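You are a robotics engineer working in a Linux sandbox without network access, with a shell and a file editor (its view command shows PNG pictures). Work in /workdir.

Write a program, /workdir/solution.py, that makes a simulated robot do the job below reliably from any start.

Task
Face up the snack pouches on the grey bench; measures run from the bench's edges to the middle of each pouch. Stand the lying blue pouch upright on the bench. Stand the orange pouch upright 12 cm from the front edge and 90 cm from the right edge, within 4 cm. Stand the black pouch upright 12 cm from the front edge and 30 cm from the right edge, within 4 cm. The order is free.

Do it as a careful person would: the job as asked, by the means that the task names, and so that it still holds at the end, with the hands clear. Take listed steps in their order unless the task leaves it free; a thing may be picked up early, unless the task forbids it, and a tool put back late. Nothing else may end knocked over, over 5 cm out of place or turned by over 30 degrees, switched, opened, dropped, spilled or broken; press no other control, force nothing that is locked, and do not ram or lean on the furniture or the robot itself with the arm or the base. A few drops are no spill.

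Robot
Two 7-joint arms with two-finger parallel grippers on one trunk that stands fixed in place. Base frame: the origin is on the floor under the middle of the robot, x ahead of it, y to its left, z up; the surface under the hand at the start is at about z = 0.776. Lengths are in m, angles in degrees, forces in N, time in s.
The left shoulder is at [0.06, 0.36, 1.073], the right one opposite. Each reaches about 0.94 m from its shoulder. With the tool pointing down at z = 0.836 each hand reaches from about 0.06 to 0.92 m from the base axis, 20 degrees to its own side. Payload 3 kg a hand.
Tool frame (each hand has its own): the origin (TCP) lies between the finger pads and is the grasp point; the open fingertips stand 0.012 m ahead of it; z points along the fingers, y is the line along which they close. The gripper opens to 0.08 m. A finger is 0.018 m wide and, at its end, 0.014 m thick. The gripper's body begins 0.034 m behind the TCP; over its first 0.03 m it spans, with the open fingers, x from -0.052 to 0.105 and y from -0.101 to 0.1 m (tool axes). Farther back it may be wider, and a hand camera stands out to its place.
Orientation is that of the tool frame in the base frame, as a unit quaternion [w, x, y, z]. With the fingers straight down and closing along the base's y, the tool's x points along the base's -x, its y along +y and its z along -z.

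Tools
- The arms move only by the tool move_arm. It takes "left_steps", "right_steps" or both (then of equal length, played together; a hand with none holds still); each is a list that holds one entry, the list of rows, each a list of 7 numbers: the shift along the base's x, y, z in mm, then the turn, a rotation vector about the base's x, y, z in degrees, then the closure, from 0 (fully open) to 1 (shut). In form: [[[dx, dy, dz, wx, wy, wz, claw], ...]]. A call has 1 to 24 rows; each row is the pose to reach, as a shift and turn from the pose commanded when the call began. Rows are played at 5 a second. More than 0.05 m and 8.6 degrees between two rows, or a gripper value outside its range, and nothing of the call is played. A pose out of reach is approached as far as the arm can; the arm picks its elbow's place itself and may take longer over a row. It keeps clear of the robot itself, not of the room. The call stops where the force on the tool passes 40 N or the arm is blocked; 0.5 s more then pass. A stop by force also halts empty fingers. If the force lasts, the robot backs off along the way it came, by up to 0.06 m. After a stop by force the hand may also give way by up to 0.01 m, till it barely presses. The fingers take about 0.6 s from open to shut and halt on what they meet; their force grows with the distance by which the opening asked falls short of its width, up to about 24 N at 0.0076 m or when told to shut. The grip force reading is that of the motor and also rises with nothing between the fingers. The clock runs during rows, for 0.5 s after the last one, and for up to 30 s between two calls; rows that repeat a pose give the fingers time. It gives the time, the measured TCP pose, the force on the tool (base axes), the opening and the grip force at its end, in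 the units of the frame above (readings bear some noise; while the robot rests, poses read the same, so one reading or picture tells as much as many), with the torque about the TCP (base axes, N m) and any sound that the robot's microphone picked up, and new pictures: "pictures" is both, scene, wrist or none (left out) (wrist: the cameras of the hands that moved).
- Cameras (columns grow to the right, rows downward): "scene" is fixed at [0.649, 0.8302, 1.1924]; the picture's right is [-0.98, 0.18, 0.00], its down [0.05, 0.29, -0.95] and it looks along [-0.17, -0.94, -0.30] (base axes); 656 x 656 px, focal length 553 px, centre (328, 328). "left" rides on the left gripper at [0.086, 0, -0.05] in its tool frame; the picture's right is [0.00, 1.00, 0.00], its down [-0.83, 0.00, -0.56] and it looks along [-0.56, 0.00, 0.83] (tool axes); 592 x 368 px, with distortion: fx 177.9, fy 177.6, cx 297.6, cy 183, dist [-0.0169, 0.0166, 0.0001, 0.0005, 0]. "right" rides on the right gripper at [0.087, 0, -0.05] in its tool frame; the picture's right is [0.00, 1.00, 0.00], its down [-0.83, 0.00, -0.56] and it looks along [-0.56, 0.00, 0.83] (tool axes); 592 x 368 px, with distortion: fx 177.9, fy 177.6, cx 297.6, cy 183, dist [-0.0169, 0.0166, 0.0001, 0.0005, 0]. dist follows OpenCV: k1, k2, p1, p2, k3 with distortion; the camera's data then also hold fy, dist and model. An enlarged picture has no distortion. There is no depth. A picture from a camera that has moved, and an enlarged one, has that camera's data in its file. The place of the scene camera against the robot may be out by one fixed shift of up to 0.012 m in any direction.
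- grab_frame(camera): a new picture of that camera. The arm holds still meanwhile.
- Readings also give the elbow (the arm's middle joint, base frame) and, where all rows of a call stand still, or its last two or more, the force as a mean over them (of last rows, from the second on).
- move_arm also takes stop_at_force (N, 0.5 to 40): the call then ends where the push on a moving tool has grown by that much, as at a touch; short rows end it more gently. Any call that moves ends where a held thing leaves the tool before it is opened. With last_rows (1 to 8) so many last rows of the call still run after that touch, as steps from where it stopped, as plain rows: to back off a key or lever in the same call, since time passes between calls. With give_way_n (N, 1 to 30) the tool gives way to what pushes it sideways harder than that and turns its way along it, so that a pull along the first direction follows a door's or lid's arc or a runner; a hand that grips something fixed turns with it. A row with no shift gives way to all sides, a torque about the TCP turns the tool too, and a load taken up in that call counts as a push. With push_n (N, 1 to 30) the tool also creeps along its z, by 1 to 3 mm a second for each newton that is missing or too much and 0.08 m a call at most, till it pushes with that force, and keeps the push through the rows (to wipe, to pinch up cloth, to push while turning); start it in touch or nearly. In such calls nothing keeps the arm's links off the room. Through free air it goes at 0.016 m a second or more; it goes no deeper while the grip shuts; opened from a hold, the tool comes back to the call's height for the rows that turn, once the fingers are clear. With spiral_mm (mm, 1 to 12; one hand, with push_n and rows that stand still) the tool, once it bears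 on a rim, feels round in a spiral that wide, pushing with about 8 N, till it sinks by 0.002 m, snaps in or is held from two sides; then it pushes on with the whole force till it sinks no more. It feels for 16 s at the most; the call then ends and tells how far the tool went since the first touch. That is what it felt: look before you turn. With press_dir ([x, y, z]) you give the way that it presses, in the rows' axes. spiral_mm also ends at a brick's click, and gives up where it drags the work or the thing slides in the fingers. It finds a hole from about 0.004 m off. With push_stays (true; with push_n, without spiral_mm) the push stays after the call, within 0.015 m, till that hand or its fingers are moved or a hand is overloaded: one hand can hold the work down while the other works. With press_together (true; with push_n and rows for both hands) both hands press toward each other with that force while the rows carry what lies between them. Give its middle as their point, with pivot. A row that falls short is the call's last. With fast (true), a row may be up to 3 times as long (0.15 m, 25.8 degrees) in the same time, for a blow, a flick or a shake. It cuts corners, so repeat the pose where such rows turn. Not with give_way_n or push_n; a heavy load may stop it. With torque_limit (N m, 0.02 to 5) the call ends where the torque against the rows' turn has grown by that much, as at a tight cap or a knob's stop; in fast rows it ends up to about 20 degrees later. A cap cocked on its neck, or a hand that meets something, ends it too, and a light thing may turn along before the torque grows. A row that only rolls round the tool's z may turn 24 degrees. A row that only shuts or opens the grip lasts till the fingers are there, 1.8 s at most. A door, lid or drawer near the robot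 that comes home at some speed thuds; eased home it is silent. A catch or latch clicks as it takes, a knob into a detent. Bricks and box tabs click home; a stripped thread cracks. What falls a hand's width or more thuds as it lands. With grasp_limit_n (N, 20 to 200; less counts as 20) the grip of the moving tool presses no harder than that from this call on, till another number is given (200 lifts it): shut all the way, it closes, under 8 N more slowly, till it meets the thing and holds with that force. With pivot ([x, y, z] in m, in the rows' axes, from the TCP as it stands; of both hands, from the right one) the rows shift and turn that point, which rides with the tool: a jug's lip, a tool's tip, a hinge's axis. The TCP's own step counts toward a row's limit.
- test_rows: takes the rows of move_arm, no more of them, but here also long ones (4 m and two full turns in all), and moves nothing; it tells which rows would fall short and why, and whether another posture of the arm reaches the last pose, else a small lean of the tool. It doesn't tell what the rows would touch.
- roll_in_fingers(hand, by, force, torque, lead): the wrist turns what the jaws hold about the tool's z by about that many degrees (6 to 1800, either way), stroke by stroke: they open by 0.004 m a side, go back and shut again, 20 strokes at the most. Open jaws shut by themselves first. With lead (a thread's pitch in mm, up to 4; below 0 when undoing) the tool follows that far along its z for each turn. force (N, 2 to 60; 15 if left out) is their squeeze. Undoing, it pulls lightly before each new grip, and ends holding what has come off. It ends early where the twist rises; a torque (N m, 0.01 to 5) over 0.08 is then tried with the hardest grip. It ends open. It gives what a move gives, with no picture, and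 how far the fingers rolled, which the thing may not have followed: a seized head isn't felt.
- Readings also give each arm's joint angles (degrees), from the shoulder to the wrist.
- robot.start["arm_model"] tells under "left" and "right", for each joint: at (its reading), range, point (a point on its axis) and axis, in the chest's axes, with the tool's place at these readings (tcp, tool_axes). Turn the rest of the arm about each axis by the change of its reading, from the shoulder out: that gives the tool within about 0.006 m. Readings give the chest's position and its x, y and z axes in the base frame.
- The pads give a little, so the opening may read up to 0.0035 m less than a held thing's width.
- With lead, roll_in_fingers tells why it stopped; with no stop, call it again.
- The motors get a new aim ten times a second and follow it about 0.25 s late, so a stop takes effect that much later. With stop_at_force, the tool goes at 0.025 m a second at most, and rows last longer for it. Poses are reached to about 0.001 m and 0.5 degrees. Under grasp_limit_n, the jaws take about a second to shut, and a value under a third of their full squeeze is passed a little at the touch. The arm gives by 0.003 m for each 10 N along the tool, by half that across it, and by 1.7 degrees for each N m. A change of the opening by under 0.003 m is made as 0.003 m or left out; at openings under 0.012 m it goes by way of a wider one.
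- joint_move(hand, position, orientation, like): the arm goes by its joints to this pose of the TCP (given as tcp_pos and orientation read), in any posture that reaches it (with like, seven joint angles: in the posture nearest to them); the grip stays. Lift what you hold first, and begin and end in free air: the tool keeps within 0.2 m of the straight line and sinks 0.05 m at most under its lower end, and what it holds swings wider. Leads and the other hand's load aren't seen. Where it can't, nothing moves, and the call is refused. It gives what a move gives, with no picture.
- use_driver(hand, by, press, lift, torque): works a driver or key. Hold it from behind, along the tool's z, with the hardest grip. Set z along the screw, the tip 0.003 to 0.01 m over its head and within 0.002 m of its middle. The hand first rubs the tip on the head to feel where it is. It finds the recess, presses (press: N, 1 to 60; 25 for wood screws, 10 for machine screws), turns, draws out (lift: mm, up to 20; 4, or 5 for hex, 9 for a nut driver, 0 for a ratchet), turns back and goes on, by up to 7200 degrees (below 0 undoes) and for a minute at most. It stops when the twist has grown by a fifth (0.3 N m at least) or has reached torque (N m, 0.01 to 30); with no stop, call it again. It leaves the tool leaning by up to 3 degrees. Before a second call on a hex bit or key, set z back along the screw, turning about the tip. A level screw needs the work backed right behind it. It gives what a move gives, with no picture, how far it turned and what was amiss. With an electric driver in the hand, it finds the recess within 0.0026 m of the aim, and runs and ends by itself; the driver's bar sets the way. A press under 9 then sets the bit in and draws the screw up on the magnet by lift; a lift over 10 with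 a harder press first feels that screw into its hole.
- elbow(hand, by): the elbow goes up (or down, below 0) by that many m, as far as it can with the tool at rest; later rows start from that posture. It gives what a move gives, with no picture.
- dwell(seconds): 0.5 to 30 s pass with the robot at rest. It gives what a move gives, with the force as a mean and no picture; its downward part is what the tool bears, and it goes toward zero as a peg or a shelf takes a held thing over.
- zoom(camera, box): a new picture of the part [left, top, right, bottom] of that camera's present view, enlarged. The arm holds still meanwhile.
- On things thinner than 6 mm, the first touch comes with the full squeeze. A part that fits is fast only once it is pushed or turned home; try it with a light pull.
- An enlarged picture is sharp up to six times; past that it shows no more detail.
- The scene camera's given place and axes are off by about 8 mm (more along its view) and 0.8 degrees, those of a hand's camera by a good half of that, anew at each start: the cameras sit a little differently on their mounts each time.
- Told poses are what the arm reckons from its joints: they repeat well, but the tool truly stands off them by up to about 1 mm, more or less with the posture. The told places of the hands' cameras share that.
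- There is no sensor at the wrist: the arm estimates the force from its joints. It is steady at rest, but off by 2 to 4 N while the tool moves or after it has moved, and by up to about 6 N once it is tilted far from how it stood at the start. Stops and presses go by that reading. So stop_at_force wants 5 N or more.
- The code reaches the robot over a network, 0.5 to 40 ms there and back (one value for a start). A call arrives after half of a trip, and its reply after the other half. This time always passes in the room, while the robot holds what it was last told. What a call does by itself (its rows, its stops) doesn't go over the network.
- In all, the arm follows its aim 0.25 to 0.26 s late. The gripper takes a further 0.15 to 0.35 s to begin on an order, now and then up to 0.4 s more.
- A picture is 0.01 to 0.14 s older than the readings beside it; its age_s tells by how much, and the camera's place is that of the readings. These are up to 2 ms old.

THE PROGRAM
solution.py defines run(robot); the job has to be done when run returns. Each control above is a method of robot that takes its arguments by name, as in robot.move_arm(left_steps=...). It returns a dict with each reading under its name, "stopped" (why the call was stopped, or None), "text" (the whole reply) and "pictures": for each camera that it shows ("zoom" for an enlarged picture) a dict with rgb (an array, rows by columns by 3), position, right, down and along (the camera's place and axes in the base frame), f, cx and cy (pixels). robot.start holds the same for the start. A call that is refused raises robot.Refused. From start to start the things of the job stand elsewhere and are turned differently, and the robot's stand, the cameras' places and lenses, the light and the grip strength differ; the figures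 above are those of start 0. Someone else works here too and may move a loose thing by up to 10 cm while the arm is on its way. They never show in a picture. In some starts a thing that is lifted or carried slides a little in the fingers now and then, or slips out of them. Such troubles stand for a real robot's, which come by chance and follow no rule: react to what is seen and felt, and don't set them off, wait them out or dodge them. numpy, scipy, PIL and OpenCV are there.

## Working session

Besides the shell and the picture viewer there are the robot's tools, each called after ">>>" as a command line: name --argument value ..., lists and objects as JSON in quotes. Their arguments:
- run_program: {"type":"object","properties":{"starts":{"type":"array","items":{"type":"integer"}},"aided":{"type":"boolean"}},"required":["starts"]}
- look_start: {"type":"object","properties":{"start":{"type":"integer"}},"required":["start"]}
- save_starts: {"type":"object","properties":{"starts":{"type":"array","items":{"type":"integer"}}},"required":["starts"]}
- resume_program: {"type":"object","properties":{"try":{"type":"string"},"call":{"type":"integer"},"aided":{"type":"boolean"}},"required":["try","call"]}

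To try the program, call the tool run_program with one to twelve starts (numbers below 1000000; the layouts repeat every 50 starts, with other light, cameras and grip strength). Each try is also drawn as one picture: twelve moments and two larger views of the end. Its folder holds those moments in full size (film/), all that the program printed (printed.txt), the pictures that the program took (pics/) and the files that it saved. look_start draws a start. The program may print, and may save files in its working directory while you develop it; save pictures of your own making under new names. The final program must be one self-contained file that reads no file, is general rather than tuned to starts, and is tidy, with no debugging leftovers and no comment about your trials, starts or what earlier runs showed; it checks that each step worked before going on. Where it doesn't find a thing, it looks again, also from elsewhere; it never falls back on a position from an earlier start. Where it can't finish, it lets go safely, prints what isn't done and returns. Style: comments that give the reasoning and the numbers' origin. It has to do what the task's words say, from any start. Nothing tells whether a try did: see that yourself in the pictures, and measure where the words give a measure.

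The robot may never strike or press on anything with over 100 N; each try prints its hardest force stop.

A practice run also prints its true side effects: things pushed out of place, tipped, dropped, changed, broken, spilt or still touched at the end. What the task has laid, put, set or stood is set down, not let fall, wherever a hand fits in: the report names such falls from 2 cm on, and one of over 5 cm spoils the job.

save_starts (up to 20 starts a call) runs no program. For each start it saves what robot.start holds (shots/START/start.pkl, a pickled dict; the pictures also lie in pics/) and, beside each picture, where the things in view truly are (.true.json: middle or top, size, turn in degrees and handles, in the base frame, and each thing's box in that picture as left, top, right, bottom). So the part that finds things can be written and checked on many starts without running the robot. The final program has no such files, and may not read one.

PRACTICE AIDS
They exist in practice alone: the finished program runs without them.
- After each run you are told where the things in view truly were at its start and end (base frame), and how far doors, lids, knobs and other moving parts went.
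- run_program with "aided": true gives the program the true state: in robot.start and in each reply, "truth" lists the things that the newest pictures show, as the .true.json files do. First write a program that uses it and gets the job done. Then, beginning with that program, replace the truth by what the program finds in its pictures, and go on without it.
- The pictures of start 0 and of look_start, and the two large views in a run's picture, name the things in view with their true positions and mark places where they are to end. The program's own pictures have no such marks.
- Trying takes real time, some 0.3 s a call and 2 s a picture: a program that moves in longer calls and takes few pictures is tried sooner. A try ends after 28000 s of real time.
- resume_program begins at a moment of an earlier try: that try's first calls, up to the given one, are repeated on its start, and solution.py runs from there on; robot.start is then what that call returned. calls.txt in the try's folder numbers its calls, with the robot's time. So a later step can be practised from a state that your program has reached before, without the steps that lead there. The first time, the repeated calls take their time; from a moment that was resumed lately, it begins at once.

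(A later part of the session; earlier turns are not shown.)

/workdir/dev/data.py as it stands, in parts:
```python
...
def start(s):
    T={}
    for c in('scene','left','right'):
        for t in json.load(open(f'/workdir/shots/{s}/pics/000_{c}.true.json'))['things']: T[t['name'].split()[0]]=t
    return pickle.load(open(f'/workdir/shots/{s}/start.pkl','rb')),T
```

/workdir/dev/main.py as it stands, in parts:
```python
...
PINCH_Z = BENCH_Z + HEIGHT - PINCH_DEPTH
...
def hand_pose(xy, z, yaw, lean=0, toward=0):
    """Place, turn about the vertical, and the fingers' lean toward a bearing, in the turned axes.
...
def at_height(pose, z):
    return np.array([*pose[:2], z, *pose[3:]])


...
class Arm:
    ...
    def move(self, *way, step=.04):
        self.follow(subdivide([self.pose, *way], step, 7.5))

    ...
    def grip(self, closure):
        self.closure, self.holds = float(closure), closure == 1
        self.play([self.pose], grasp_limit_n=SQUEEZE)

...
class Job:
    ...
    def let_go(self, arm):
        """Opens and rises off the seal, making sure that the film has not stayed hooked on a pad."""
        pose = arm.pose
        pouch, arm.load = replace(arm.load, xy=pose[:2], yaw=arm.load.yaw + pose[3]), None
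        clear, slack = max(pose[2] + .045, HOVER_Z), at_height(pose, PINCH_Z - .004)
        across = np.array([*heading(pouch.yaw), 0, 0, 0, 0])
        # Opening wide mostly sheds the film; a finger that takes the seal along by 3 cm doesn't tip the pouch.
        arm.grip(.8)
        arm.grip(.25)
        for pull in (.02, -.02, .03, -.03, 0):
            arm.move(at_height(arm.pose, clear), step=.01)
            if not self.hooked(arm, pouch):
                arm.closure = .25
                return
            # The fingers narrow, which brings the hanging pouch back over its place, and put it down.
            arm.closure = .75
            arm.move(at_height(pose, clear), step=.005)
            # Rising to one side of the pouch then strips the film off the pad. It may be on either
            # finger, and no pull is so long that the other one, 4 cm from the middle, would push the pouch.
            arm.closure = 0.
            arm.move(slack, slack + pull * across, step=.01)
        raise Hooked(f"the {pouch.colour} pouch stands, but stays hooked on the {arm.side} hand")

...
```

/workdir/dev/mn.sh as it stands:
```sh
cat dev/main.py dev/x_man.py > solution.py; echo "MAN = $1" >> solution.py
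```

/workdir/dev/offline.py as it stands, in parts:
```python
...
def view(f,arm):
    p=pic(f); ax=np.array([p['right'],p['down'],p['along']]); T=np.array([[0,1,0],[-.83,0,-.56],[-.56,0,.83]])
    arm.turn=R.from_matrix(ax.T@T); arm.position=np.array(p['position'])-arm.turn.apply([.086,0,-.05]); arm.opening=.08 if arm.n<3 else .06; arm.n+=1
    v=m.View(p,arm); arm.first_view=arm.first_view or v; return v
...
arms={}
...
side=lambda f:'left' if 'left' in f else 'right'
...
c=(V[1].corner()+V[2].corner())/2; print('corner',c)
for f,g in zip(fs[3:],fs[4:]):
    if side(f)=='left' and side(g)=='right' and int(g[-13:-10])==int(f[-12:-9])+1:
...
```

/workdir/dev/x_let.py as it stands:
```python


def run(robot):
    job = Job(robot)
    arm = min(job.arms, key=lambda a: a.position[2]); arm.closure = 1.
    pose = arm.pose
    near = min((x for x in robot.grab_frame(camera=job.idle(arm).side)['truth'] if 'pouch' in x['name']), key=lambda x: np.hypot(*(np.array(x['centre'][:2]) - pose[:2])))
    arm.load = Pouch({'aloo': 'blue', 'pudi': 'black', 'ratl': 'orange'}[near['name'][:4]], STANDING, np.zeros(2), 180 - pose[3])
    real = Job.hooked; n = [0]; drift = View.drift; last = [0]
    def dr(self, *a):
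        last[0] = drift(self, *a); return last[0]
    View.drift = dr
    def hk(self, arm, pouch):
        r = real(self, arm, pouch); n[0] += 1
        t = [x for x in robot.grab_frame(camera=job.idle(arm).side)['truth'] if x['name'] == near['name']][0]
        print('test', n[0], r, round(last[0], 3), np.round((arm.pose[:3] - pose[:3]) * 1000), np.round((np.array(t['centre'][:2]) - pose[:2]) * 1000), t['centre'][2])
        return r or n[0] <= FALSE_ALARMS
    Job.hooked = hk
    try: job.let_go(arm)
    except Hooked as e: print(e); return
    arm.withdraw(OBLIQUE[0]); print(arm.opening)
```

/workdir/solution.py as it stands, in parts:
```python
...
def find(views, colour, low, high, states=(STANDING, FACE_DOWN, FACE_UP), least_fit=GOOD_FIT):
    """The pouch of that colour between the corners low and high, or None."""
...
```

>>> resume_program --try "021_start24" --call 94 --aided true

```text
start 24: the program ran to its end; ended at 175 s after 9 calls; force stops 0; side effects: none; picture: runs/064_start24/film.png
truly, at the start (base frame, m): aloo sev pouch middle [0.549, -0.02, 0.814], turned -90.0 degrees; filling bench top [0.75, 0.26, 0.776], turned -90.0 degrees; ratlami sev pouch middle [0.704, 0.23, 0.917], turned -163.0 degrees; pudina mix pouch middle [0.731, -0.317, 0.917], turned 69.0 degrees; lid middle [0.675, 0.465, 0.835], turned -88.0 degrees; food box middle [0.675, 0.465, 0.806], turned -88.0 degrees; vanilla round pack middle [0.47, 0.55, 0.798], turned -90.0 degrees
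truly, at the end (base frame, m): aloo sev pouch middle [0.606, 0.028, 0.916]; filling bench top [0.75, 0.26, 0.776], turned -90.0 degrees; ratlami sev pouch middle [0.474, 0.317, 0.917]; pudina mix pouch middle [0.456, -0.287, 0.917]
truly, parts that move: scanner clear key slides from 0 (shut) to 3 (open) mm: -0 at the start, -0 to -0 on the way, -0 at the end; print key slides from 0 (shut) to 3 (open) mm: -0 at the start, -0 to -0 on the way, -0 at the end
test 1 False 0.0 [-0. 50. 45.] [-18.  -6.] 0.917
0.0596
```

>>> resume_program --try "062_start82" --call 63 --aided true

```text
start 82: the program ran to its end; ended at 120 s after 9 calls; force stops 0; side effects: none; picture: runs/065_start82/film.png
truly, at the start (base frame, m): aloo sev pouch middle [0.599, 0.03, 0.814], turned -90.0 degrees; filling bench top [0.8, 0.31, 0.776], turned -90.0 degrees; ratlami sev pouch middle [0.796, 0.232, 0.917], turned 3.0 degrees; pudina mix pouch middle [0.777, -0.373, 0.917], turned 4.0 degrees; lid middle [0.725, 0.515, 0.835], turned -88.0 degrees; food box middle [0.725, 0.515, 0.806], turned -88.0 degrees
truly, at the end (base frame, m): aloo sev pouch middle [0.653, 0.06, 0.916]; filling bench top [0.8, 0.31, 0.776], turned -90.0 degrees; ratlami sev pouch middle [0.515, 0.363, 0.917]; pudina mix pouch middle [0.777, -0.373, 0.917], turned 4.0 degrees
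truly, parts that move: scanner clear key slides from 0 (shut) to 3 (open) mm: -0 at the start, -0 to -0 on the way, -0 at the end; print key slides from 0 (shut) to 3 (open) mm: -0 at the start, -0 to -0 on the way, -0 at the end
test 1 False 0.0 [  1. -50.  45.] [-9. -0.] 0.916
0.0597
```

>>> resume_program --try "039_start74" --call 72 --aided true

```text
start 74: the program ran to its end; ended at 116 s after 10 calls; force stops 0; side effects: none; picture: runs/066_start74/film.png
truly, at the start (base frame, m): aloo sev pouch middle [0.549, -0.02, 0.814], turned -90.0 degrees; filling bench top [0.75, 0.26, 0.776], turned -90.0 degrees; ratlami sev pouch middle [0.704, 0.23, 0.917], turned -163.0 degrees; pudina mix pouch middle [0.731, -0.317, 0.917], turned 69.0 degrees; lid middle [0.675, 0.465, 0.835], turned -88.0 degrees; food box middle [0.675, 0.465, 0.806], turned -88.0 degrees; vanilla round pack middle [0.47, 0.55, 0.798], turned -90.0 degrees
truly, at the end (base frame, m): aloo sev pouch middle [0.549, -0.02, 0.814], turned -90.0 degrees; filling bench top [0.75, 0.26, 0.776], turned -90.0 degrees; ratlami sev pouch middle [0.704, 0.23, 0.917], turned -163.0 degrees; pudina mix pouch middle [0.472, -0.281, 0.916]
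test 1 False 0.0 [-0. 50. 63.] [-26.   4.] 0.916
0.0602
```

```bash
cd /workdir; python3 - <<'EOF'
s=open('dev/main.py').read()
old="""            arm.move(at_height(arm.pose, clear), step=.01)
"""
new="""            # At 1 cm a second a caught pouch slides under the finger; faster, it swings twice as far.
            arm.move(at_height(arm.pose, clear), step=.002)
"""
assert s.count(old)==1; s=s.replace(old,new)
open('dev/main.py','w').write(s)
EOF
awk 'length>120' dev/main.py; cp dev/main.py dev/main_v8.py; cp dev/main.py solution.py; sed -n '/    def done/,/    def look_from/p;/    def hooked/,/    def find_lying/p' solution.py; md5sum solution.py
```

```text
    def done(self, colour):
        # After a correction the cameras' error counts twice: in the look itself, and because the pouch
        # swings askew from a pinch beside its middle. So of what outlasts corrections, half isn't there.
        accepted = PLACES[colour][2] + .0075 * np.clip(self.carries[colour] - 1, 0, 2)
        pouch = self.pouches.get(colour)
        return bool(pouch) and pouch.state == STANDING and np.linalg.norm(pouch.xy - self.place(colour)) < accepted

    def look_from(self, lookout):
    def hooked(self, arm, pouch):
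        """Moves the raised hand 5 cm along the bench, while the idle hand watches whether the pouch follows."""
        idle = self.idle(arm)
        before = idle.look()
        (_, gate_y), _ = arm.gate  # toward the gate there is reach to spare and no rack
        arm.move(arm.pose + [0, np.copysign(.05, gate_y - arm.position[1]), 0, 0, 0, 0], step=.01)
        return idle.look().drift(before, pouch) > .015  # seen from there, a hooked pouch moves by 3 cm or more

    def let_go(self, arm):
        """Opens and rises off the seal, making sure that the film has not stayed hooked on a pad."""
        pose = arm.pose
        pouch, arm.load = replace(arm.load, xy=pose[:2], yaw=arm.load.yaw + pose[3]), None
        clear, slack = max(pose[2] + .045, HOVER_Z), at_height(pose, PINCH_Z - .004)
        across = np.array([*heading(pouch.yaw), 0, 0, 0, 0])
        # Opening wide mostly sheds the film; a finger that takes the seal along by 3 cm doesn't tip the pouch.
        arm.grip(.8)
        arm.grip(.25)
        for pull in (.02, -.02, .03, -.03, 0):
            # At 1 cm a second a caught pouch slides under the finger; faster, it swings twice as far.
            arm.move(at_height(arm.pose, clear), step=.002)
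            if not self.hooked(arm, pouch):
                arm.closure = .25
                return
            # The fingers narrow, which brings the hanging pouch back over its place, and put it down.
            arm.closure = .75
            arm.move(at_height(pose, clear), step=.005)
            # Rising to one side of the pouch then strips the film off the pad. It may be on either
            # finger, and no pull is so long that the other one, 4 cm from the middle, would push the pouch.
            arm.closure = 0.
            arm.move(slack, slack + pull * across, step=.01)
        raise Hooked(f"the {pouch.colour} pouch stands, but stays hooked on the {arm.side} hand")

    def carry(self, plan):
        arm, (hover, pinch, *way) = plan.arm, plan.way
        arm.closure = 0.
        arm.move(hand_pose(*arm.gate, hover[3]), hover + [-.04, 0, .03, 0, 0, 0], hover)
        self.confirm(arm, plan.pouch)
        if arm.touch(pinch, 8):
            raise Setback("the hand met something above the pouch")
        self.confirm(arm, plan.pouch)
        arm.pinch(plan.pouch.colour, plan.pouch.yaw)
        unloaded = arm.upward_force
        arm.glide(way[0])
        if unloaded - arm.upward_force < WEIGHT_STEP / 2:
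            raise Setback("the pouch did not come up with the hand")
        for pose in way[1:]:
            arm.glide(pose)
        self.set_down(arm)
        self.let_go(arm)
        self.carries[plan.pouch.colour] += 1

    def find_lying(self, arm, pouch, least_fit):
ea20c22ab1bd617a2f539e4f6da87315  solution.py
```

>>> run_program --starts '[40,41,42,43,44,45,46,47,48,49]'

```text
start 40: the program ran to its end; ended at 174 s after 100 calls; force stops 0; side effects: none; picture: runs/067_start40/film.png
truly, at the start (base frame, m): aloo sev pouch middle [0.599, -0.02, 0.814], turned -90.0 degrees; filling bench top [0.8, 0.26, 0.776], turned -90.0 degrees; ratlami sev pouch middle [0.689, 0.227, 0.917], turned -28.0 degrees; pudina mix pouch middle [0.76, -0.403, 0.917], turned -30.0 degrees; lid middle [0.725, 0.465, 0.835], turned -88.0 degrees
truly, at the end (base frame, m): aloo sev pouch middle [0.643, 0.007, 0.916]; filling bench top [0.8, 0.26, 0.776], turned -90.0 degrees; ratlami sev pouch middle [0.516, 0.32, 0.917]; pudina mix pouch middle [0.509, -0.286, 0.917]
truly, parts that move: scanner clear key slides from 0 (shut) to 3 (open) mm: -0 at the start, -0 to -0 on the way, -0 at the end; print key slides from 0 (shut) to 3 (open) mm: -0 at the start, -0 to -0 on the way, -0 at the end
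Done: the orange pouch is standing, 11.7 cm from the front edge and 89.5 cm from the right edge.
Done: the blue pouch is standing, 24.5 cm from the front edge and 58.7 cm from the right edge.
Done: the black pouch is standing, 11.9 cm from the front edge and 29.2 cm from the right edge.

start 41: the program ran to its end; ended at 179 s after 100 calls; force stops 0; side effects: none; picture: runs/067_start41/film.png
truly, at the start (base frame, m): aloo sev pouch middle [0.599, -0.02, 0.814], turned -90.0 degrees; filling bench top [0.8, 0.26, 0.776], turned -90.0 degrees; ratlami sev pouch middle [0.652, 0.265, 0.917], turned -91.0 degrees; pudina mix pouch middle [0.786, -0.311, 0.917], turned -171.0 degrees; lid middle [0.725, 0.465, 0.835], turned -88.0 degrees; food box middle [0.725, 0.465, 0.806], turned -88.0 degrees
truly, at the end (base frame, m): aloo sev pouch middle [0.651, 0.0, 0.916]; filling bench top [0.8, 0.26, 0.776], turned -90.0 degrees; ratlami sev pouch middle [0.515, 0.311, 0.917]; pudina mix pouch middle [0.512, -0.285, 0.917]
truly, parts that move: print key slides from 0 (shut) to 3 (open) mm: -0 at the start, -0 to -0 on the way, -0 at the end
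Done: the orange pouch is standing, 11.5 cm from the front edge and 90.0 cm from the right edge.
Done: the blue pouch is standing, 25.7 cm from the front edge and 58.9 cm from the right edge.
Done: the black pouch is standing, 11.7 cm from the front edge and 30.5 cm from the right edge.

start 42: the program ran to its end; ended at 174 s after 99 calls; force stops 0; side effects: none; picture: runs/067_start42/film.png
truly, at the start (base frame, m): aloo sev pouch middle [0.599, 0.03, 0.814], turned -90.0 degrees; filling bench top [0.8, 0.31, 0.776], turned -90.0 degrees; ratlami sev pouch middle [0.664, 0.259, 0.917], turned 61.0 degrees; pudina mix pouch middle [0.782, -0.39, 0.917], turned -54.0 degrees; lid middle [0.725, 0.515, 0.835], turned -88.0 degrees; food box middle [0.725, 0.515, 0.806], turned -88.0 degrees; vanilla round pack middle [0.52, 0.6, 0.798], turned -90.0 degrees
truly, at the end (base frame, m): aloo sev pouch middle [0.644, 0.066, 0.916]; filling bench top [0.8, 0.31, 0.776], turned -90.0 degrees; ratlami sev pouch middle [0.522, 0.364, 0.917]; pudina mix pouch middle [0.515, -0.231, 0.917]
truly, parts that move: scanner clear key slides from 0 (shut) to 3 (open) mm: -0 at the start, -0 to -0 on the way, -0 at the end
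Done: the orange pouch is standing, 12.2 cm from the front edge and 90.0 cm from the right edge.
Done: the blue pouch is standing, 24.5 cm from the front edge and 60.3 cm from the right edge.
Done: the black pouch is standing, 11.7 cm from the front edge and 30.5 cm from the right edge.

start 43: the program ran to its end; ended at 203 s after 111 calls; force stops 0; side effects: none; picture: runs/067_start43/film.png
truly, at the start (base frame, m): aloo sev pouch middle [0.599, 0.03, 0.814], turned -90.0 degrees; filling bench top [0.8, 0.31, 0.776], turned -90.0 degrees; ratlami sev pouch middle [0.656, 0.292, 0.917], turned 127.0 degrees; pudina mix pouch middle [0.793, -0.257, 0.917], turned -16.0 degrees; vanilla round pack middle [0.52, 0.6, 0.798], turned -90.0 degrees; lid middle [0.725, 0.515, 0.835], turned -88.0 degrees; food box middle [0.725, 0.515, 0.806], turned -88.0 degrees
truly, at the end (base frame, m): aloo sev pouch middle [0.645, 0.085, 0.916]; filling bench top [0.8, 0.31, 0.776], turned -90.0 degrees; ratlami sev pouch middle [0.519, 0.361, 0.917]; pudina mix pouch middle [0.515, -0.238, 0.917]
truly, parts that move: print key slides from 0 (shut) to 3 (open) mm: -0 at the start, -0 to -0 on the way, -0 at the end
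Looking again: the blue pouch is not where it lay
Done: the orange pouch is standing, 12.3 cm from the front edge and 89.4 cm from the right edge.
Done: the blue pouch is standing, 25.3 cm from the front edge and 62.2 cm from the right edge.
Done: the black pouch is standing, 12.5 cm from the front edge and 29.4 cm from the right edge.

start 44: the program ran to its end; ended at 300 s after 173 calls; force stops 0; side effects: none; picture: runs/067_start44/film.png
truly, at the start (base frame, m): aloo sev pouch middle [0.599, 0.03, 0.814], turned -90.0 degrees; ratlami sev pouch middle [0.747, 0.277, 0.917], turned -180.0 degrees; pudina mix pouch middle [0.766, -0.2, 0.917], turned 131.0 degrees; lid middle [0.725, 0.515, 0.835], turned -88.0 degrees; food box middle [0.725, 0.515, 0.806], turned -88.0 degrees; vanilla round pack middle [0.52, 0.6, 0.798], turned -90.0 degrees
truly, at the end (base frame, m): aloo sev pouch middle [0.652, 0.071, 0.916]; filling bench top [0.8, 0.31, 0.776], turned -90.0 degrees; ratlami sev pouch middle [0.52, 0.374, 0.917]; pudina mix pouch middle [0.515, -0.234, 0.917]
truly, parts that move: print key slides from 0 (shut) to 3 (open) mm: -0 at the start, -0 to -0 on the way, -0 at the end
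Done: the orange pouch is standing, 12.6 cm from the front edge and 90.6 cm from the right edge.
Done: the blue pouch is standing, 26.1 cm from the front edge and 60.5 cm from the right edge.
Done: the black pouch is standing, 12.5 cm from the front edge and 30.0 cm from the right edge.

start 45: the program ran to its end; ended at 179 s after 97 calls; force stops 0; side effects: none; picture: runs/067_start45/film.png
truly, at the start (base frame, m): aloo sev pouch middle [0.599, -0.02, 0.814], turned -90.0 degrees; filling bench top [0.8, 0.26, 0.776], turned -90.0 degrees; ratlami sev pouch middle [0.656, 0.238, 0.917], turned 137.0 degrees; pudina mix pouch middle [0.771, -0.404, 0.917], turned 82.0 degrees; lid middle [0.725, 0.465, 0.835], turned -88.0 degrees; food box middle [0.725, 0.465, 0.806], turned -88.0 degrees; vanilla round pack middle [0.52, 0.55, 0.798], turned -90.0 degrees
truly, at the end (base frame, m): aloo sev pouch middle [0.652, 0.002, 0.916]; filling bench top [0.8, 0.26, 0.776], turned -90.0 degrees; ratlami sev pouch middle [0.519, 0.324, 0.917]; pudina mix pouch middle [0.516, -0.286, 0.917]
truly, parts that move: print key slides from 0 (shut) to 3 (open) mm: -0 at the start, -0 to -0 on the way, -0 at the end
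Done: the orange pouch is standing, 11.5 cm from the front edge and 90.2 cm from the right edge.
Done: the blue pouch is standing, 24.6 cm from the front edge and 58.6 cm from the right edge.
Done: the black pouch is standing, 11.7 cm from the front edge and 29.9 cm from the right edge.

start 46: the program ran to its end; ended at 175 s after 103 calls; force stops 0; side effects: none; picture: runs/067_start46/film.png
truly, at the start (base frame, m): aloo sev pouch middle [0.549, 0.03, 0.814], turned -90.0 degrees; filling bench top [0.75, 0.31, 0.776], turned -90.0 degrees; ratlami sev pouch middle [0.633, 0.303, 0.917], turned -111.0 degrees; pudina mix pouch middle [0.724, -0.387, 0.917], turned -44.0 degrees; lid middle [0.675, 0.515, 0.835], turned -88.0 degrees; food box middle [0.675, 0.515, 0.806], turned -88.0 degrees; vanilla round pack middle [0.47, 0.6, 0.798], turned -90.0 degrees; print key middle [0.81, 0.635, 0.866], slid to -0.0 (shut 0.0, open 0.003); price card middle [0.944, 0.25, 0.832], turned -90.0 degrees
truly, at the end (base frame, m): aloo sev pouch middle [0.601, 0.063, 0.916]; filling bench top [0.75, 0.31, 0.776], turned -90.0 degrees; ratlami sev pouch middle [0.469, 0.369, 0.917]; pudina mix pouch middle [0.462, -0.236, 0.917]
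truly, parts that move: print key slides from 0 (shut) to 3 (open) mm: -0 at the start, -0 to -0 on the way, -0 at the end; scanner clear key slides from 0 (shut) to 3 (open) mm: -0 at the start, -0 to -0 on the way, -0 at the end
Done: the orange pouch is standing, 12.3 cm from the front edge and 90.2 cm from the right edge.
Done: the blue pouch is standing, 25.5 cm from the front edge and 59.3 cm from the right edge.
Done: the black pouch is standing, 11.9 cm from the front edge and 29.0 cm from the right edge.

start 47: the program ran to its end; ended at 193 s after 107 calls; force stops 0; side effects: none; picture: runs/067_start47/film.png
truly, at the start (base frame, m): aloo sev pouch middle [0.549, 0.08, 0.814], turned -90.0 degrees; filling bench top [0.75, 0.36, 0.776], turned -90.0 degrees; ratlami sev pouch middle [0.617, 0.291, 0.917], turned -150.0 degrees; pudina mix pouch middle [0.731, -0.351, 0.917], turned 172.0 degrees; lid middle [0.675, 0.565, 0.835], turned -88.0 degrees
truly, at the end (base frame, m): aloo sev pouch middle [0.595, 0.111, 0.916]; filling bench top [0.75, 0.36, 0.776], turned -90.0 degrees; ratlami sev pouch middle [0.468, 0.413, 0.917]; pudina mix pouch middle [0.464, -0.182, 0.917]
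truly, parts that move: scanner clear key slides from 0 (shut) to 3 (open) mm: -0 at the start, -0 to -0 on the way, -0 at the end
Done: the orange pouch is standing, 11.9 cm from the front edge and 90.2 cm from the right edge.
Done: the blue pouch is standing, 24.9 cm from the front edge and 59.9 cm from the right edge.
Done: the black pouch is standing, 11.3 cm from the front edge and 30.5 cm from the right edge.

start 48: the program ran to its end; ended at 185 s after 105 calls; force stops 0; side effects: none; picture: runs/067_start48/film.png
truly, at the start (base frame, m): aloo sev pouch middle [0.599, 0.08, 0.814], turned -90.0 degrees; filling bench top [0.8, 0.36, 0.776], turned -90.0 degrees; ratlami sev pouch middle [0.714, 0.24, 0.917], turned -171.0 degrees; pudina mix pouch middle [0.764, -0.204, 0.917], turned 67.0 degrees
truly, at the end (base frame, m): aloo sev pouch middle [0.655, 0.108, 0.916]; filling bench top [0.8, 0.36, 0.776], turned -90.0 degrees; ratlami sev pouch middle [0.518, 0.422, 0.917]; pudina mix pouch middle [0.509, -0.191, 0.917]
Done: the orange pouch is standing, 12.6 cm from the front edge and 90.6 cm from the right edge.
Done: the blue pouch is standing, 26.1 cm from the front edge and 59.7 cm from the right edge.
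Done: the black pouch is standing, 11.3 cm from the front edge and 29.9 cm from the right edge.

start 49: the program ran to its end; ended at 183 s after 102 calls; force stops 0; side effects: none; picture: runs/067_start49/film.png
truly, at the start (base frame, m): aloo sev pouch middle [0.649, 0.08, 0.814], turned -90.0 degrees; filling bench top [0.85, 0.36, 0.776], turned -90.0 degrees; ratlami sev pouch middle [0.844, 0.335, 0.917], turned 133.0 degrees; pudina mix pouch middle [0.835, -0.375, 0.917], turned -161.0 degrees
truly, at the end (base frame, m): aloo sev pouch middle [0.698, 0.085, 0.916]; filling bench top [0.85, 0.36, 0.776], turned -90.0 degrees; ratlami sev pouch middle [0.574, 0.414, 0.917]; pudina mix pouch middle [0.563, -0.185, 0.917]
truly, parts that move: print key slides from 0 (shut) to 3 (open) mm: -0 at the start, -0 to -0 on the way, -0 at the end
Done: the orange pouch is standing, 12.2 cm from the front edge and 89.7 cm from the right edge.
Done: the blue pouch is standing, 24.9 cm from the front edge and 56.8 cm from the right edge.
Done: the black pouch is standing, 12.3 cm from the front edge and 29.5 cm from the right edge.
```

```bash
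cd /workdir; python3 dev/offline.py runs/067_start44 2>&1 | tail; cat runs/067_start44/calls.txt | tr '\n' ';' | sed 's/ s move_arm/M/g; s/ s grab_frame/G/g; s/ s test_rows/T/g'; echo; cat > /tmp/blue.py <<'EOF'
exec(open('dev/offline.py').read().split("for f,g in zip")[0])
for f,g in zip(fs[3:],fs[4:]):
    if side(f)=='left' and side(g)=='right' and int(g[-13:-10])==int(f[-12:-9])+1:
        vs=[view(f,arms['left']),view(g,arms['right'])]; p=m.find(vs,'blue',c,c+(.56,1.2)); print(f[-12:-9],p and (p.state,p.xy.round(3),round(p.yaw)))
EOF
python3 /tmp/blue.py runs/067_start43; md5sum solution.py runs/067_start40/solution.py
```

```text
corner [ 0.39996798 -0.53576674]
014
052 orange [0.8, 0.6] -177 0 L/R [0.8, 0.6] [0.8, 1.4]
129 orange [0.7, 0.6] -177 0 L/R [0.7, 0.6] [0.9, 1.2]
177 orange [0.6, 0.6] -177 0 L/R [0.6, 0.6] [1.0, 1.0]
205 orange [0.6, 0.6] -177 0 L/R [0.6, 0.6] [0.8, 1.2] black [0.5, 0.0] -176 0.012 L/R [0.3, -0.2] [0.5, 0.0]
1 2.6M;2 5.4M;3 5.4G;4 5.8G;5 11.8M;6 12.5M;7 12.5G;8 14.8M;9 20.1M;10 20.8M;11 20.8G;12 21.0G;13 25.9T;14 25.9T;15 29.4M;16 29.4G;17 33.5M;18 33.6G;19 37.1M;20 38.4M;21 42.5M;22 46.9M;23 47.6M;24 48.3M;25 49.0M;26 49.7M;27 50.5M;28 51.2M;29 51.9M;30 52.7M;31 53.4M;32 54.2M;33 54.9M;34 56.0M;35 57.3M;36 62.7M;37 64.8M;38 64.8G;39 66.5M;40 66.5G;41 71.2M;42 71.2G;43 71.5G;44 76.9T;45 81.6M;46 83.5M;47 83.5G;48 84.0T;49 85.5M;50 89.5M;51 89.5G;52 90.7M;53 93.8M;54 95.3M;55 95.3G;56 98.6M;57 100.9M;58 102.4M;59 105.0M;60 109.1M;61 110.4M;62 111.1M;63 111.8M;64 112.6M;65 113.3M;66 114.0M;67 114.8M;68 116.1M;69 117.4M;70 122.6M;71 122.6G;72 124.3M;73 124.3G;74 127.2M;75 130.0M;76 135.3M;77 138.4M;78 138.4G;79 140.1M;80 140.1G;81 143.3M;82 146.0M;83 151.3M;84 154.3M;85 154.3G;86 156.0M;87 156.0G;88 159.8M;89 162.5M;90 167.8M;91 170.9M;92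 171.0G;93 172.7M;94 172.7G;95 175.9M;96 178.7M;97 184.0M;98 187.3M;99 187.3G;100 189.1M;101 189.1G;102 194.6M;103 194.6G;104 194.9G;105 200.1T;106 200.1T;107 200.2T;108 200.2T;109 200.2T;110 200.2T;111 200.2T;112 200.2T;113 200.3T;114 200.3T;115 200.3T;116 200.3T;117 204.7M;118 206.7M;119 206.7G;120 207.2T;121 208.8M;122 212.8M;123 212.8G;124 214.1M;125 216.5M;126 218.0M;127 218.0G;128 221.2M;129 223.5M;130 225.1M;131 227.6M;132 231.7M;133 233.0M;134 233.8M;135 234.5M;136 235.2M;137 235.9M;138 236.6M;139 237.4M;140 238.5M;141 239.8M;142 244.9M;143 244.9G;144 246.7M;145 246.7G;146 251.6M;147 251.6G;148 251.8G;149 256.9T;150 260.7M;151 260.7G;152 264.1M;153 264.2G;154 267.7M;155 269.1M;156 273.6M;157 278.9M;158 280.4M;159 281.2M;160 281.9M;161 282.6M;162 283.3M;163 284.1M;164 284.8M;165 286.3M;166 287.6M;167 292.8M;168 292.8G;169 294.7M;170 294.8G;171 299.7M;172 299.8G;173 300.0G;
corner [ 0.39955469 -0.53644714]
014 ('face down', array([0.598, 0.032]), -179)
048 ('face down', array([0.6 , 0.03]), -180)
065 ('face down', array([0.526, 0.061]), -180)
104 ('standing', array([0.651, 0.084]), -173)
136 ('standing', array([0.653, 0.086]), -173)
ea20c22ab1bd617a2f539e4f6da87315  solution.py
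ea20c22ab1bd617a2f539e4f6da87315  runs/067_start40/solution.py
```

View /workdir/runs/067_start44/film.png

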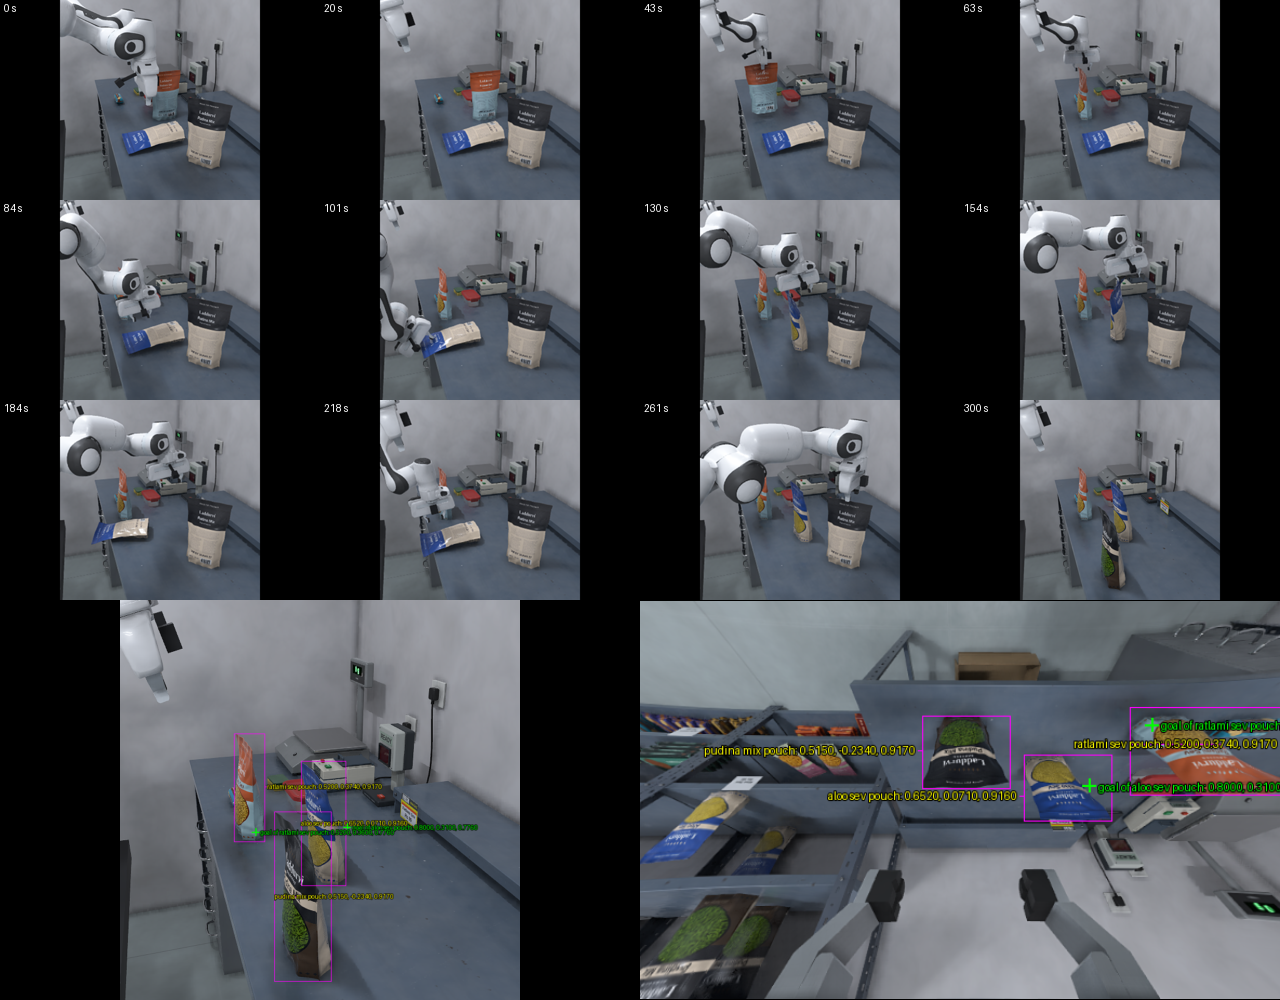

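```bash
cd /workdir; sed 's/            arm.move(at_height(arm.pose, clear), step=.002)/            arm.move(at_height(arm.pose, clear), step=RISE)/' dev/main.py > /tmp/m.py; cat /tmp/m.py dev/debug.py dev/x_let.py > solution.py; echo "FALSE_ALARMS = 0; RISE = .002" >> solution.py
```

```text
(no output)
```

>>> resume_program --try "067_start44" --call 67 --aided true

```text
start 44: the program ran to its end; ended at 130 s after 9 calls; force stops 0; side effects: none; picture: runs/068_start44/film.png
truly, at the start (base frame, m): aloo sev pouch middle [0.599, 0.03, 0.814], turned -90.0 degrees; ratlami sev pouch middle [0.747, 0.277, 0.917], turned -180.0 degrees; pudina mix pouch middle [0.766, -0.2, 0.917], turned 131.0 degrees; lid middle [0.725, 0.515, 0.835], turned -88.0 degrees; food box middle [0.725, 0.515, 0.806], turned -88.0 degrees; vanilla round pack middle [0.52, 0.6, 0.798], turned -90.0 degrees
truly, at the end (base frame, m): aloo sev pouch middle [0.656, 0.056, 0.916]; filling bench top [0.8, 0.31, 0.776], turned -90.0 degrees; ratlami sev pouch middle [0.52, 0.374, 0.917]; pudina mix pouch middle [0.766, -0.2, 0.917], turned 131.0 degrees
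truly, parts that move: scanner clear key slides from 0 (shut) to 3 (open) mm: -0 at the start, -0 to -0 on the way, -0 at the end; print key slides from 0 (shut) to 3 (open) mm: -0 at the start, -0 to -0 on the way, -0 at the end
test 1 False 0.0 [ -0. -50.  44.] [-9.  2.] 0.916
0.0603
```

```bash
cd /workdir; cat > dev/x_probe.py <<'EOF'


def run(robot):
    side = min(('left', 'right'), key=lambda s: robot.start[s + '_tcp_pos'][2])
    arm = Arm(robot, side); arm.closure = float(np.clip(1 - arm.opening / .08, 0, 1))
    p0 = arm.pose; S = PINCH_Z - .004
    xy = np.array(XY if XY else p0[:2]); yaw = p0[3]
    def tell(tag):
        r = robot.grab_frame(camera='left' if side == 'right' else 'right')
        t = min((x for x in r['truth'] if 'pouch' in x['name']), key=lambda x: np.hypot(*(np.array(x['centre'][:2]) - xy)))
        print(f"{tag}: hand {np.round((arm.position[:2]-xy)*1000).astype(int).tolist()} {arm.position[2]:.3f} w {arm.opening} Fz {arm.upward_force} pouch {np.round((np.array(t['centre'][:2])-xy)*1000).astype(int).tolist()} z {t['centre'][2]} top {t.get('top_z', t.get('foot_top_z'))}")
        return t['centre'][2]
    def P(dx=0, dy=0, z=S, dyaw=0, lean=None, toward=0):
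        if lean is None: return np.array([*(xy + (dx, dy)), z, yaw + dyaw, *p0[4:]])
        return hand_pose(xy + (dx, dy), z, yaw + dyaw, lean, toward)
    def mv(*w, step=.01): arm.move(*w, step=step); tell('mv')
    def gr(c): arm.grip(c); tell('grip')
    def pic(name, cam=None, box=None):
        from PIL import Image
        cam = cam or side
        r = robot.zoom(camera=cam, box=box)['pictures']['zoom'] if box else robot.grab_frame(camera=cam)['pictures'][cam]
        Image.fromarray(r['rgb']).save(name + '.png')
    print(np.round(p0, 3)); tell('start')
    exec(WHAT)
EOF
cat > dev/pr.sh <<'EOF'
cat dev/main.py dev/x_probe.py > solution.py; echo "XY = ${2:-None}" >> solution.py; echo "WHAT = '''$1'''" >> solution.py
EOF
bash dev/pr.sh "
pic('a', box=[200,130,400,330])
mv(P(z=1.1), step=.01)
pic('b', box=[200,130,400,330])
"; python3 - <<'EOF'
from PIL import Image
import glob
fs=sorted(glob.glob('/workdir/runs/067_start44/film/*'))[6:9]; print(fs)
ims=[Image.open(f).convert('RGB') for f in fs]; print(ims[0].size)
o=Image.new('RGB',(1500,620))
for i,im in enumerate(ims): o.paste(im.crop((150,150,480,560)).resize((500,620)),(500*i,0))
o.save('/tmp/h44.png')
EOF
```

```text
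['/workdir/runs/067_start44/film/06_130s.png', '/workdir/runs/067_start44/film/07_154s.png', '/workdir/runs/067_start44/film/08_184s.png']
(640, 400)
```

>>> resume_program --try "067_start44" --call 69 --aided true

```text
start 44: the program ran to its end; ended at 119 s after 5 calls; force stops 0; side effects: none; picture: runs/069_start44/film.png
truly, at the start (base frame, m): aloo sev pouch middle [0.599, 0.03, 0.814], turned -90.0 degrees; ratlami sev pouch middle [0.747, 0.277, 0.917], turned -180.0 degrees; pudina mix pouch middle [0.766, -0.2, 0.917], turned 131.0 degrees; lid middle [0.725, 0.515, 0.835], turned -88.0 degrees; food box middle [0.725, 0.515, 0.806], turned -88.0 degrees; vanilla round pack middle [0.52, 0.6, 0.798], turned -90.0 degrees
truly, at the end (base frame, m): aloo sev pouch middle [0.615, 0.054, 0.917]; filling bench top [0.8, 0.31, 0.776], turned -90.0 degrees; ratlami sev pouch middle [0.52, 0.374, 0.917]; pudina mix pouch middle [0.766, -0.2, 0.917], turned 131.0 degrees
[ 6.6500e-01  5.3000e-02  1.0520e+00  8.8617e+01 -1.0221e+01  3.9000e-02]
start: hand [0, 0] 1.052 w 0.0601 Fz 0.4 pouch [-21, 3] z 0.915 top 1.051
mv: hand [-1, 0] 1.098 w 0.0601 Fz -0.6 pouch [-53, 2] z 0.917 top 1.059
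```

View /tmp/h44.png

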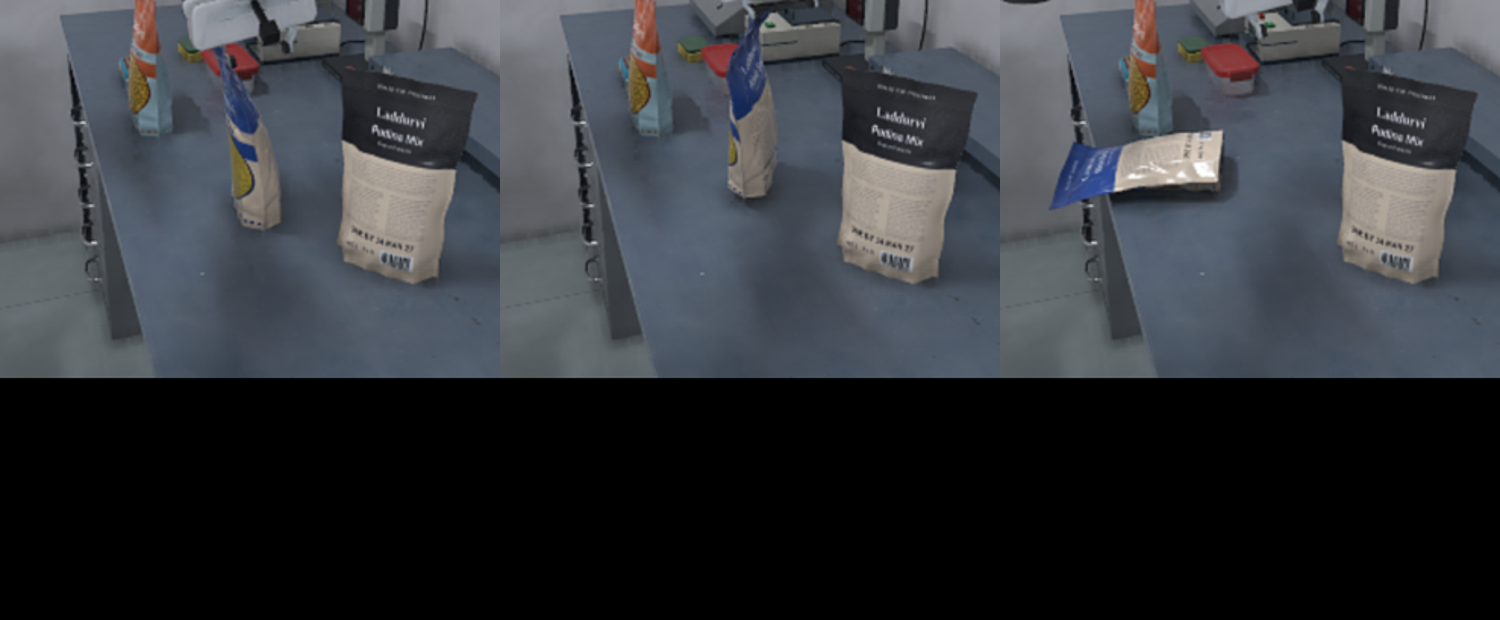

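```bash
cd /workdir; bash dev/pr.sh "
arm.closure=.75; mv(P(z=1.097), step=.005); mv(P(z=1.05)); gr(.25); mv(P(z=1.097)); robot.dwell(seconds=2); tell('end')
" "(.665,.053)"
```

```text
(no output)
```

>>> resume_program --try "067_start44" --call 73 --aided true

```text
start 44: the program ran to its end; ended at 134 s after 11 calls; force stops 0; side effects: none; picture: runs/070_start44/film.png
truly, at the start (base frame, m): aloo sev pouch middle [0.599, 0.03, 0.814], turned -90.0 degrees; ratlami sev pouch middle [0.747, 0.277, 0.917], turned -180.0 degrees; pudina mix pouch middle [0.766, -0.2, 0.917], turned 131.0 degrees; lid middle [0.725, 0.515, 0.835], turned -88.0 degrees; food box middle [0.725, 0.515, 0.806], turned -88.0 degrees; vanilla round pack middle [0.52, 0.6, 0.798], turned -90.0 degrees
truly, at the end (base frame, m): aloo sev pouch middle [0.609, 0.002, 0.916]; filling bench top [0.8, 0.31, 0.776], turned -90.0 degrees; ratlami sev pouch middle [0.52, 0.374, 0.917]; pudina mix pouch middle [0.766, -0.2, 0.917], turned 131.0 degrees
[ 6.6400e-01  4.0000e-03  1.0950e+00  8.8535e+01 -1.0387e+01 -1.3300e-01]
start: hand [-1, -49] 1.095 w 0.0601 Fz -4.8 pouch [-46, -55] z 0.928 top 1.093
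mv: hand [1, 0] 1.098 w 0.0198 Fz 0.1 pouch [-58, -51] z 0.916 top 1.056
mv: hand [-1, 0] 1.050 w 0.0198 Fz -0.3 pouch [-56, -51] z 0.916 top 1.057
grip: hand [-1, 0] 1.050 w 0.0598 Fz -0.3 pouch [-55, -51] z 0.916 top 1.057
mv: hand [0, 0] 1.096 w 0.0598 Fz -0.4 pouch [-56, -51] z 0.916 top 1.057
end: hand [0, 0] 1.096 w 0.0598 Fz -0.4 pouch [-56, -51] z 0.916 top 1.057
```

```bash
cd /workdir; bash dev/pr.sh "
for z in (1.06,1.07,1.08,1.09,1.097): mv(P(z=z), step=.002)
mv(P(z=1.052), step=.005)
mv(P(z=1.052, lean=15, toward=180)); mv(P(z=1.097, lean=15, toward=180), step=.002); robot.dwell(seconds=2); tell('end')
"
```

```text
(no output)
```

>>> resume_program --try "067_start44" --call 69 --aided true

```text
start 44: the program crashed; ended at 131 s after 16 calls; force stops 0; side effects: none; picture: runs/071_start44/film.png
truly, at the start (base frame, m): aloo sev pouch middle [0.599, 0.03, 0.814], turned -90.0 degrees; ratlami sev pouch middle [0.747, 0.277, 0.917], turned -180.0 degrees; pudina mix pouch middle [0.766, -0.2, 0.917], turned 131.0 degrees; lid middle [0.725, 0.515, 0.835], turned -88.0 degrees; food box middle [0.725, 0.515, 0.806], turned -88.0 degrees; vanilla round pack middle [0.52, 0.6, 0.798], turned -90.0 degrees
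truly, at the end (base frame, m): aloo sev pouch middle [0.656, 0.056, 0.916]; filling bench top [0.8, 0.31, 0.776], turned -90.0 degrees; ratlami sev pouch middle [0.52, 0.374, 0.917]; pudina mix pouch middle [0.766, -0.2, 0.917], turned 131.0 degrees; price card middle [0.994, 0.25, 0.832], turned -90.0 degrees
[ 6.6500e-01  5.3000e-02  1.0520e+00  8.8617e+01 -1.0221e+01  3.9000e-02]
start: hand [0, 0] 1.052 w 0.0601 Fz 0.4 pouch [-21, 3] z 0.915 top 1.051
mv: hand [-1, 0] 1.058 w 0.0601 Fz 0.2 pouch [-22, 4] z 0.917 top 1.056
mv: hand [0, 0] 1.071 w 0.0601 Fz 0.0 pouch [-15, 3] z 0.916 top 1.055
mv: hand [0, 0] 1.079 w 0.0601 Fz -1.5 pouch [-6, 4] z 0.917 top 1.058
mv: hand [0, 0] 1.091 w 0.0601 Fz 0.5 pouch [-9, 3] z 0.916 top 1.057
mv: hand [0, -1] 1.096 w 0.0601 Fz -0.1 pouch [-9, 3] z 0.916 top 1.057
mv: hand [0, 0] 1.052 w 0.0601 Fz 0.8 pouch [-9, 3] z 0.916 top 1.057
mv: hand [0, 0] 1.052 w 0.0601 Fz -0.4 pouch [-9, 3] z 0.916 top 1.057
Traceback (most recent call last):
  File "solution.py", line 836, in run
    exec(WHAT)
    ~~~~^^^^^^
  File "<string>", line 4, in <module>
  File "solution.py", line 828, in mv
    def mv(*w, step=.01): arm.move(*w, step=step); tell('mv')
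                          ~~~~~~~~^^^^^^^^^^^^^^^
  File "solution.py", line 416, in move
    self.follow(subdivide([self.pose, *way], step, 7.5))
    ~~~~~~~~~~~^^^^^^^^^^^^^^^^^^^^^^^^^^^^^^^^^^^^^^^^^
  File "solution.py", line 413, in follow
    raise Setback(trouble)
<run_path>.Setback: the right hand fell short
```

```bash
cd /workdir; bash dev/pr.sh "
arm.closure=.75; mv(P(z=1.097), step=.005); arm.closure=.25; mv(P(z=1.03)); mv(P(z=1.097)); robot.dwell(seconds=2); z=tell('end')
if z>.92:
    arm.closure=.75; mv(P(z=1.097), step=.005); arm.closure=0; mv(P(z=1.024)); mv(P(z=1.097)); robot.dwell(seconds=2); z=tell('end')
" "(.665,.053)"
```

```text
(no output)
```

>>> resume_program --try "067_start44" --call 85 --aided true

```text
start 44: the program ran to its end; ended at 163 s after 9 calls; force stops 0; side effects: none; picture: runs/072_start44/film.png
truly, at the start (base frame, m): aloo sev pouch middle [0.599, 0.03, 0.814], turned -90.0 degrees; ratlami sev pouch middle [0.747, 0.277, 0.917], turned -180.0 degrees; pudina mix pouch middle [0.766, -0.2, 0.917], turned 131.0 degrees; lid middle [0.725, 0.515, 0.835], turned -88.0 degrees; food box middle [0.725, 0.515, 0.806], turned -88.0 degrees; vanilla round pack middle [0.52, 0.6, 0.798], turned -90.0 degrees
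truly, at the end (base frame, m): aloo sev pouch middle [0.474, 0.174, 0.8]; filling bench top [0.8, 0.31, 0.776], turned -90.0 degrees; ratlami sev pouch middle [0.52, 0.374, 0.917]; pudina mix pouch middle [0.766, -0.2, 0.917], turned 131.0 degrees
[ 6.840e-01  5.300e-02  1.097e+00  8.878e+01 -9.735e+00 -1.040e-01]
start: hand [19, 0] 1.097 w 0.0798 Fz -2.5 pouch [-36, -7] z 0.941 top 1.095
mv: hand [0, 0] 1.096 w 0.0244 Fz -4.0 pouch [-27, -8] z 0.945 top 1.1
mv: hand [-1, 0] 1.032 w 0.0603 Fz 0.8 pouch [-191, 121] z 0.801 top 0.848
mv: hand [0, 0] 1.097 w 0.0603 Fz -0.7 pouch [-191, 121] z 0.8 top 0.849
end: hand [0, 0] 1.097 w 0.0603 Fz -0.7 pouch [-191, 121] z 0.8 top 0.849
```

```bash
cd /workdir; bash dev/pr.sh "
def both(n): pic('s'+n,'scene',[200,150,460,410]); pic('w'+n)
both('0')
arm.closure=.75; mv(P(z=1.097), step=.005); both('1')
mv(P(z=1.07), step=.005); both('2')
mv(P(z=1.05), step=.005); both('3')
gr(.25); both('4')
mv(P(z=1.097)); robot.dwell(seconds=2); z=tell('end'); both('5')
" "(.665,.053)"
```

```text
(no output)
```

>>> resume_program --try "067_start44" --call 85 --aided true

```text
start 44: the program crashed; ended at 154 s after 1 calls; force stops 0; side effects: aloo fallen is still touched; picture: runs/073_start44/film.png
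truly, at the start (base frame, m): aloo sev pouch middle [0.599, 0.03, 0.814], turned -90.0 degrees; ratlami sev pouch middle [0.747, 0.277, 0.917], turned -180.0 degrees; pudina mix pouch middle [0.766, -0.2, 0.917], turned 131.0 degrees; lid middle [0.725, 0.515, 0.835], turned -88.0 degrees; food box middle [0.725, 0.515, 0.806], turned -88.0 degrees; vanilla round pack middle [0.52, 0.6, 0.798], turned -90.0 degrees
truly, at the end (base frame, m): aloo sev pouch middle [0.629, 0.046, 0.941]; filling bench top [0.8, 0.31, 0.776], turned -90.0 degrees; ratlami sev pouch middle [0.52, 0.374, 0.917]; pudina mix pouch middle [0.766, -0.2, 0.917], turned 131.0 degrees; price card middle [0.994, 0.25, 0.832], turned -90.0 degrees
[ 6.840e-01  5.300e-02  1.097e+00  8.878e+01 -9.735e+00 -1.040e-01]
start: hand [19, 0] 1.097 w 0.0798 Fz -2.5 pouch [-36, -7] z 0.941 top 1.095
Traceback (most recent call last):
  File "solution.py", line 836, in run
    exec(WHAT)
    ~~~~^^^^^^
  File "<string>", line 3, in <module>
  File "<string>", line 2, in both
NameError: name 'pic' is not defined
```

```bash
cd /workdir; sed -i 's/    exec(WHAT)/    exec(WHAT, {**globals(), **locals()})/' dev/x_probe.py; sed -i 's/    exec(WHAT)/    exec(WHAT, {**globals(), **locals()})/' solution.py
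```

```text
(no output)
```

>>> resume_program --try "067_start44" --call 85 --aided true

```text
start 44: the program ran to its end; ended at 171 s after 25 calls; force stops 0; side effects: none; picture: runs/074_start44/film.png
truly, at the start (base frame, m): aloo sev pouch middle [0.599, 0.03, 0.814], turned -90.0 degrees; ratlami sev pouch middle [0.747, 0.277, 0.917], turned -180.0 degrees; pudina mix pouch middle [0.766, -0.2, 0.917], turned 131.0 degrees; lid middle [0.725, 0.515, 0.835], turned -88.0 degrees; food box middle [0.725, 0.515, 0.806], turned -88.0 degrees; vanilla round pack middle [0.52, 0.6, 0.798], turned -90.0 degrees
truly, at the end (base frame, m): aloo sev pouch middle [0.639, 0.081, 0.916]; filling bench top [0.8, 0.31, 0.776], turned -90.0 degrees; ratlami sev pouch middle [0.52, 0.374, 0.917]; pudina mix pouch middle [0.766, -0.2, 0.917], turned 131.0 degrees
[ 6.840e-01  5.300e-02  1.097e+00  8.878e+01 -9.735e+00 -1.040e-01]
start: hand [19, 0] 1.097 w 0.0798 Fz -2.5 pouch [-36, -7] z 0.941 top 1.095
mv: hand [0, 0] 1.096 w 0.0452 Fz -3.7 pouch [-41, -8] z 0.944 top 1.098
mv: hand [-1, 0] 1.071 w 0.0203 Fz 0.1 pouch [-28, -6] z 0.924 top 1.075
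mv: hand [0, 1] 1.050 w 0.0203 Fz 0.4 pouch [-33, -3] z 0.918 top 1.054
grip: hand [0, 0] 1.051 w 0.0603 Fz 0.5 pouch [-44, 32] z 0.914 top 1.049
mv: hand [0, 0] 1.097 w 0.0603 Fz 0.1 pouch [-27, 29] z 0.916 top 1.056
end: hand [0, 0] 1.097 w 0.0603 Fz 0.1 pouch [-26, 28] z 0.916 top 1.056
```

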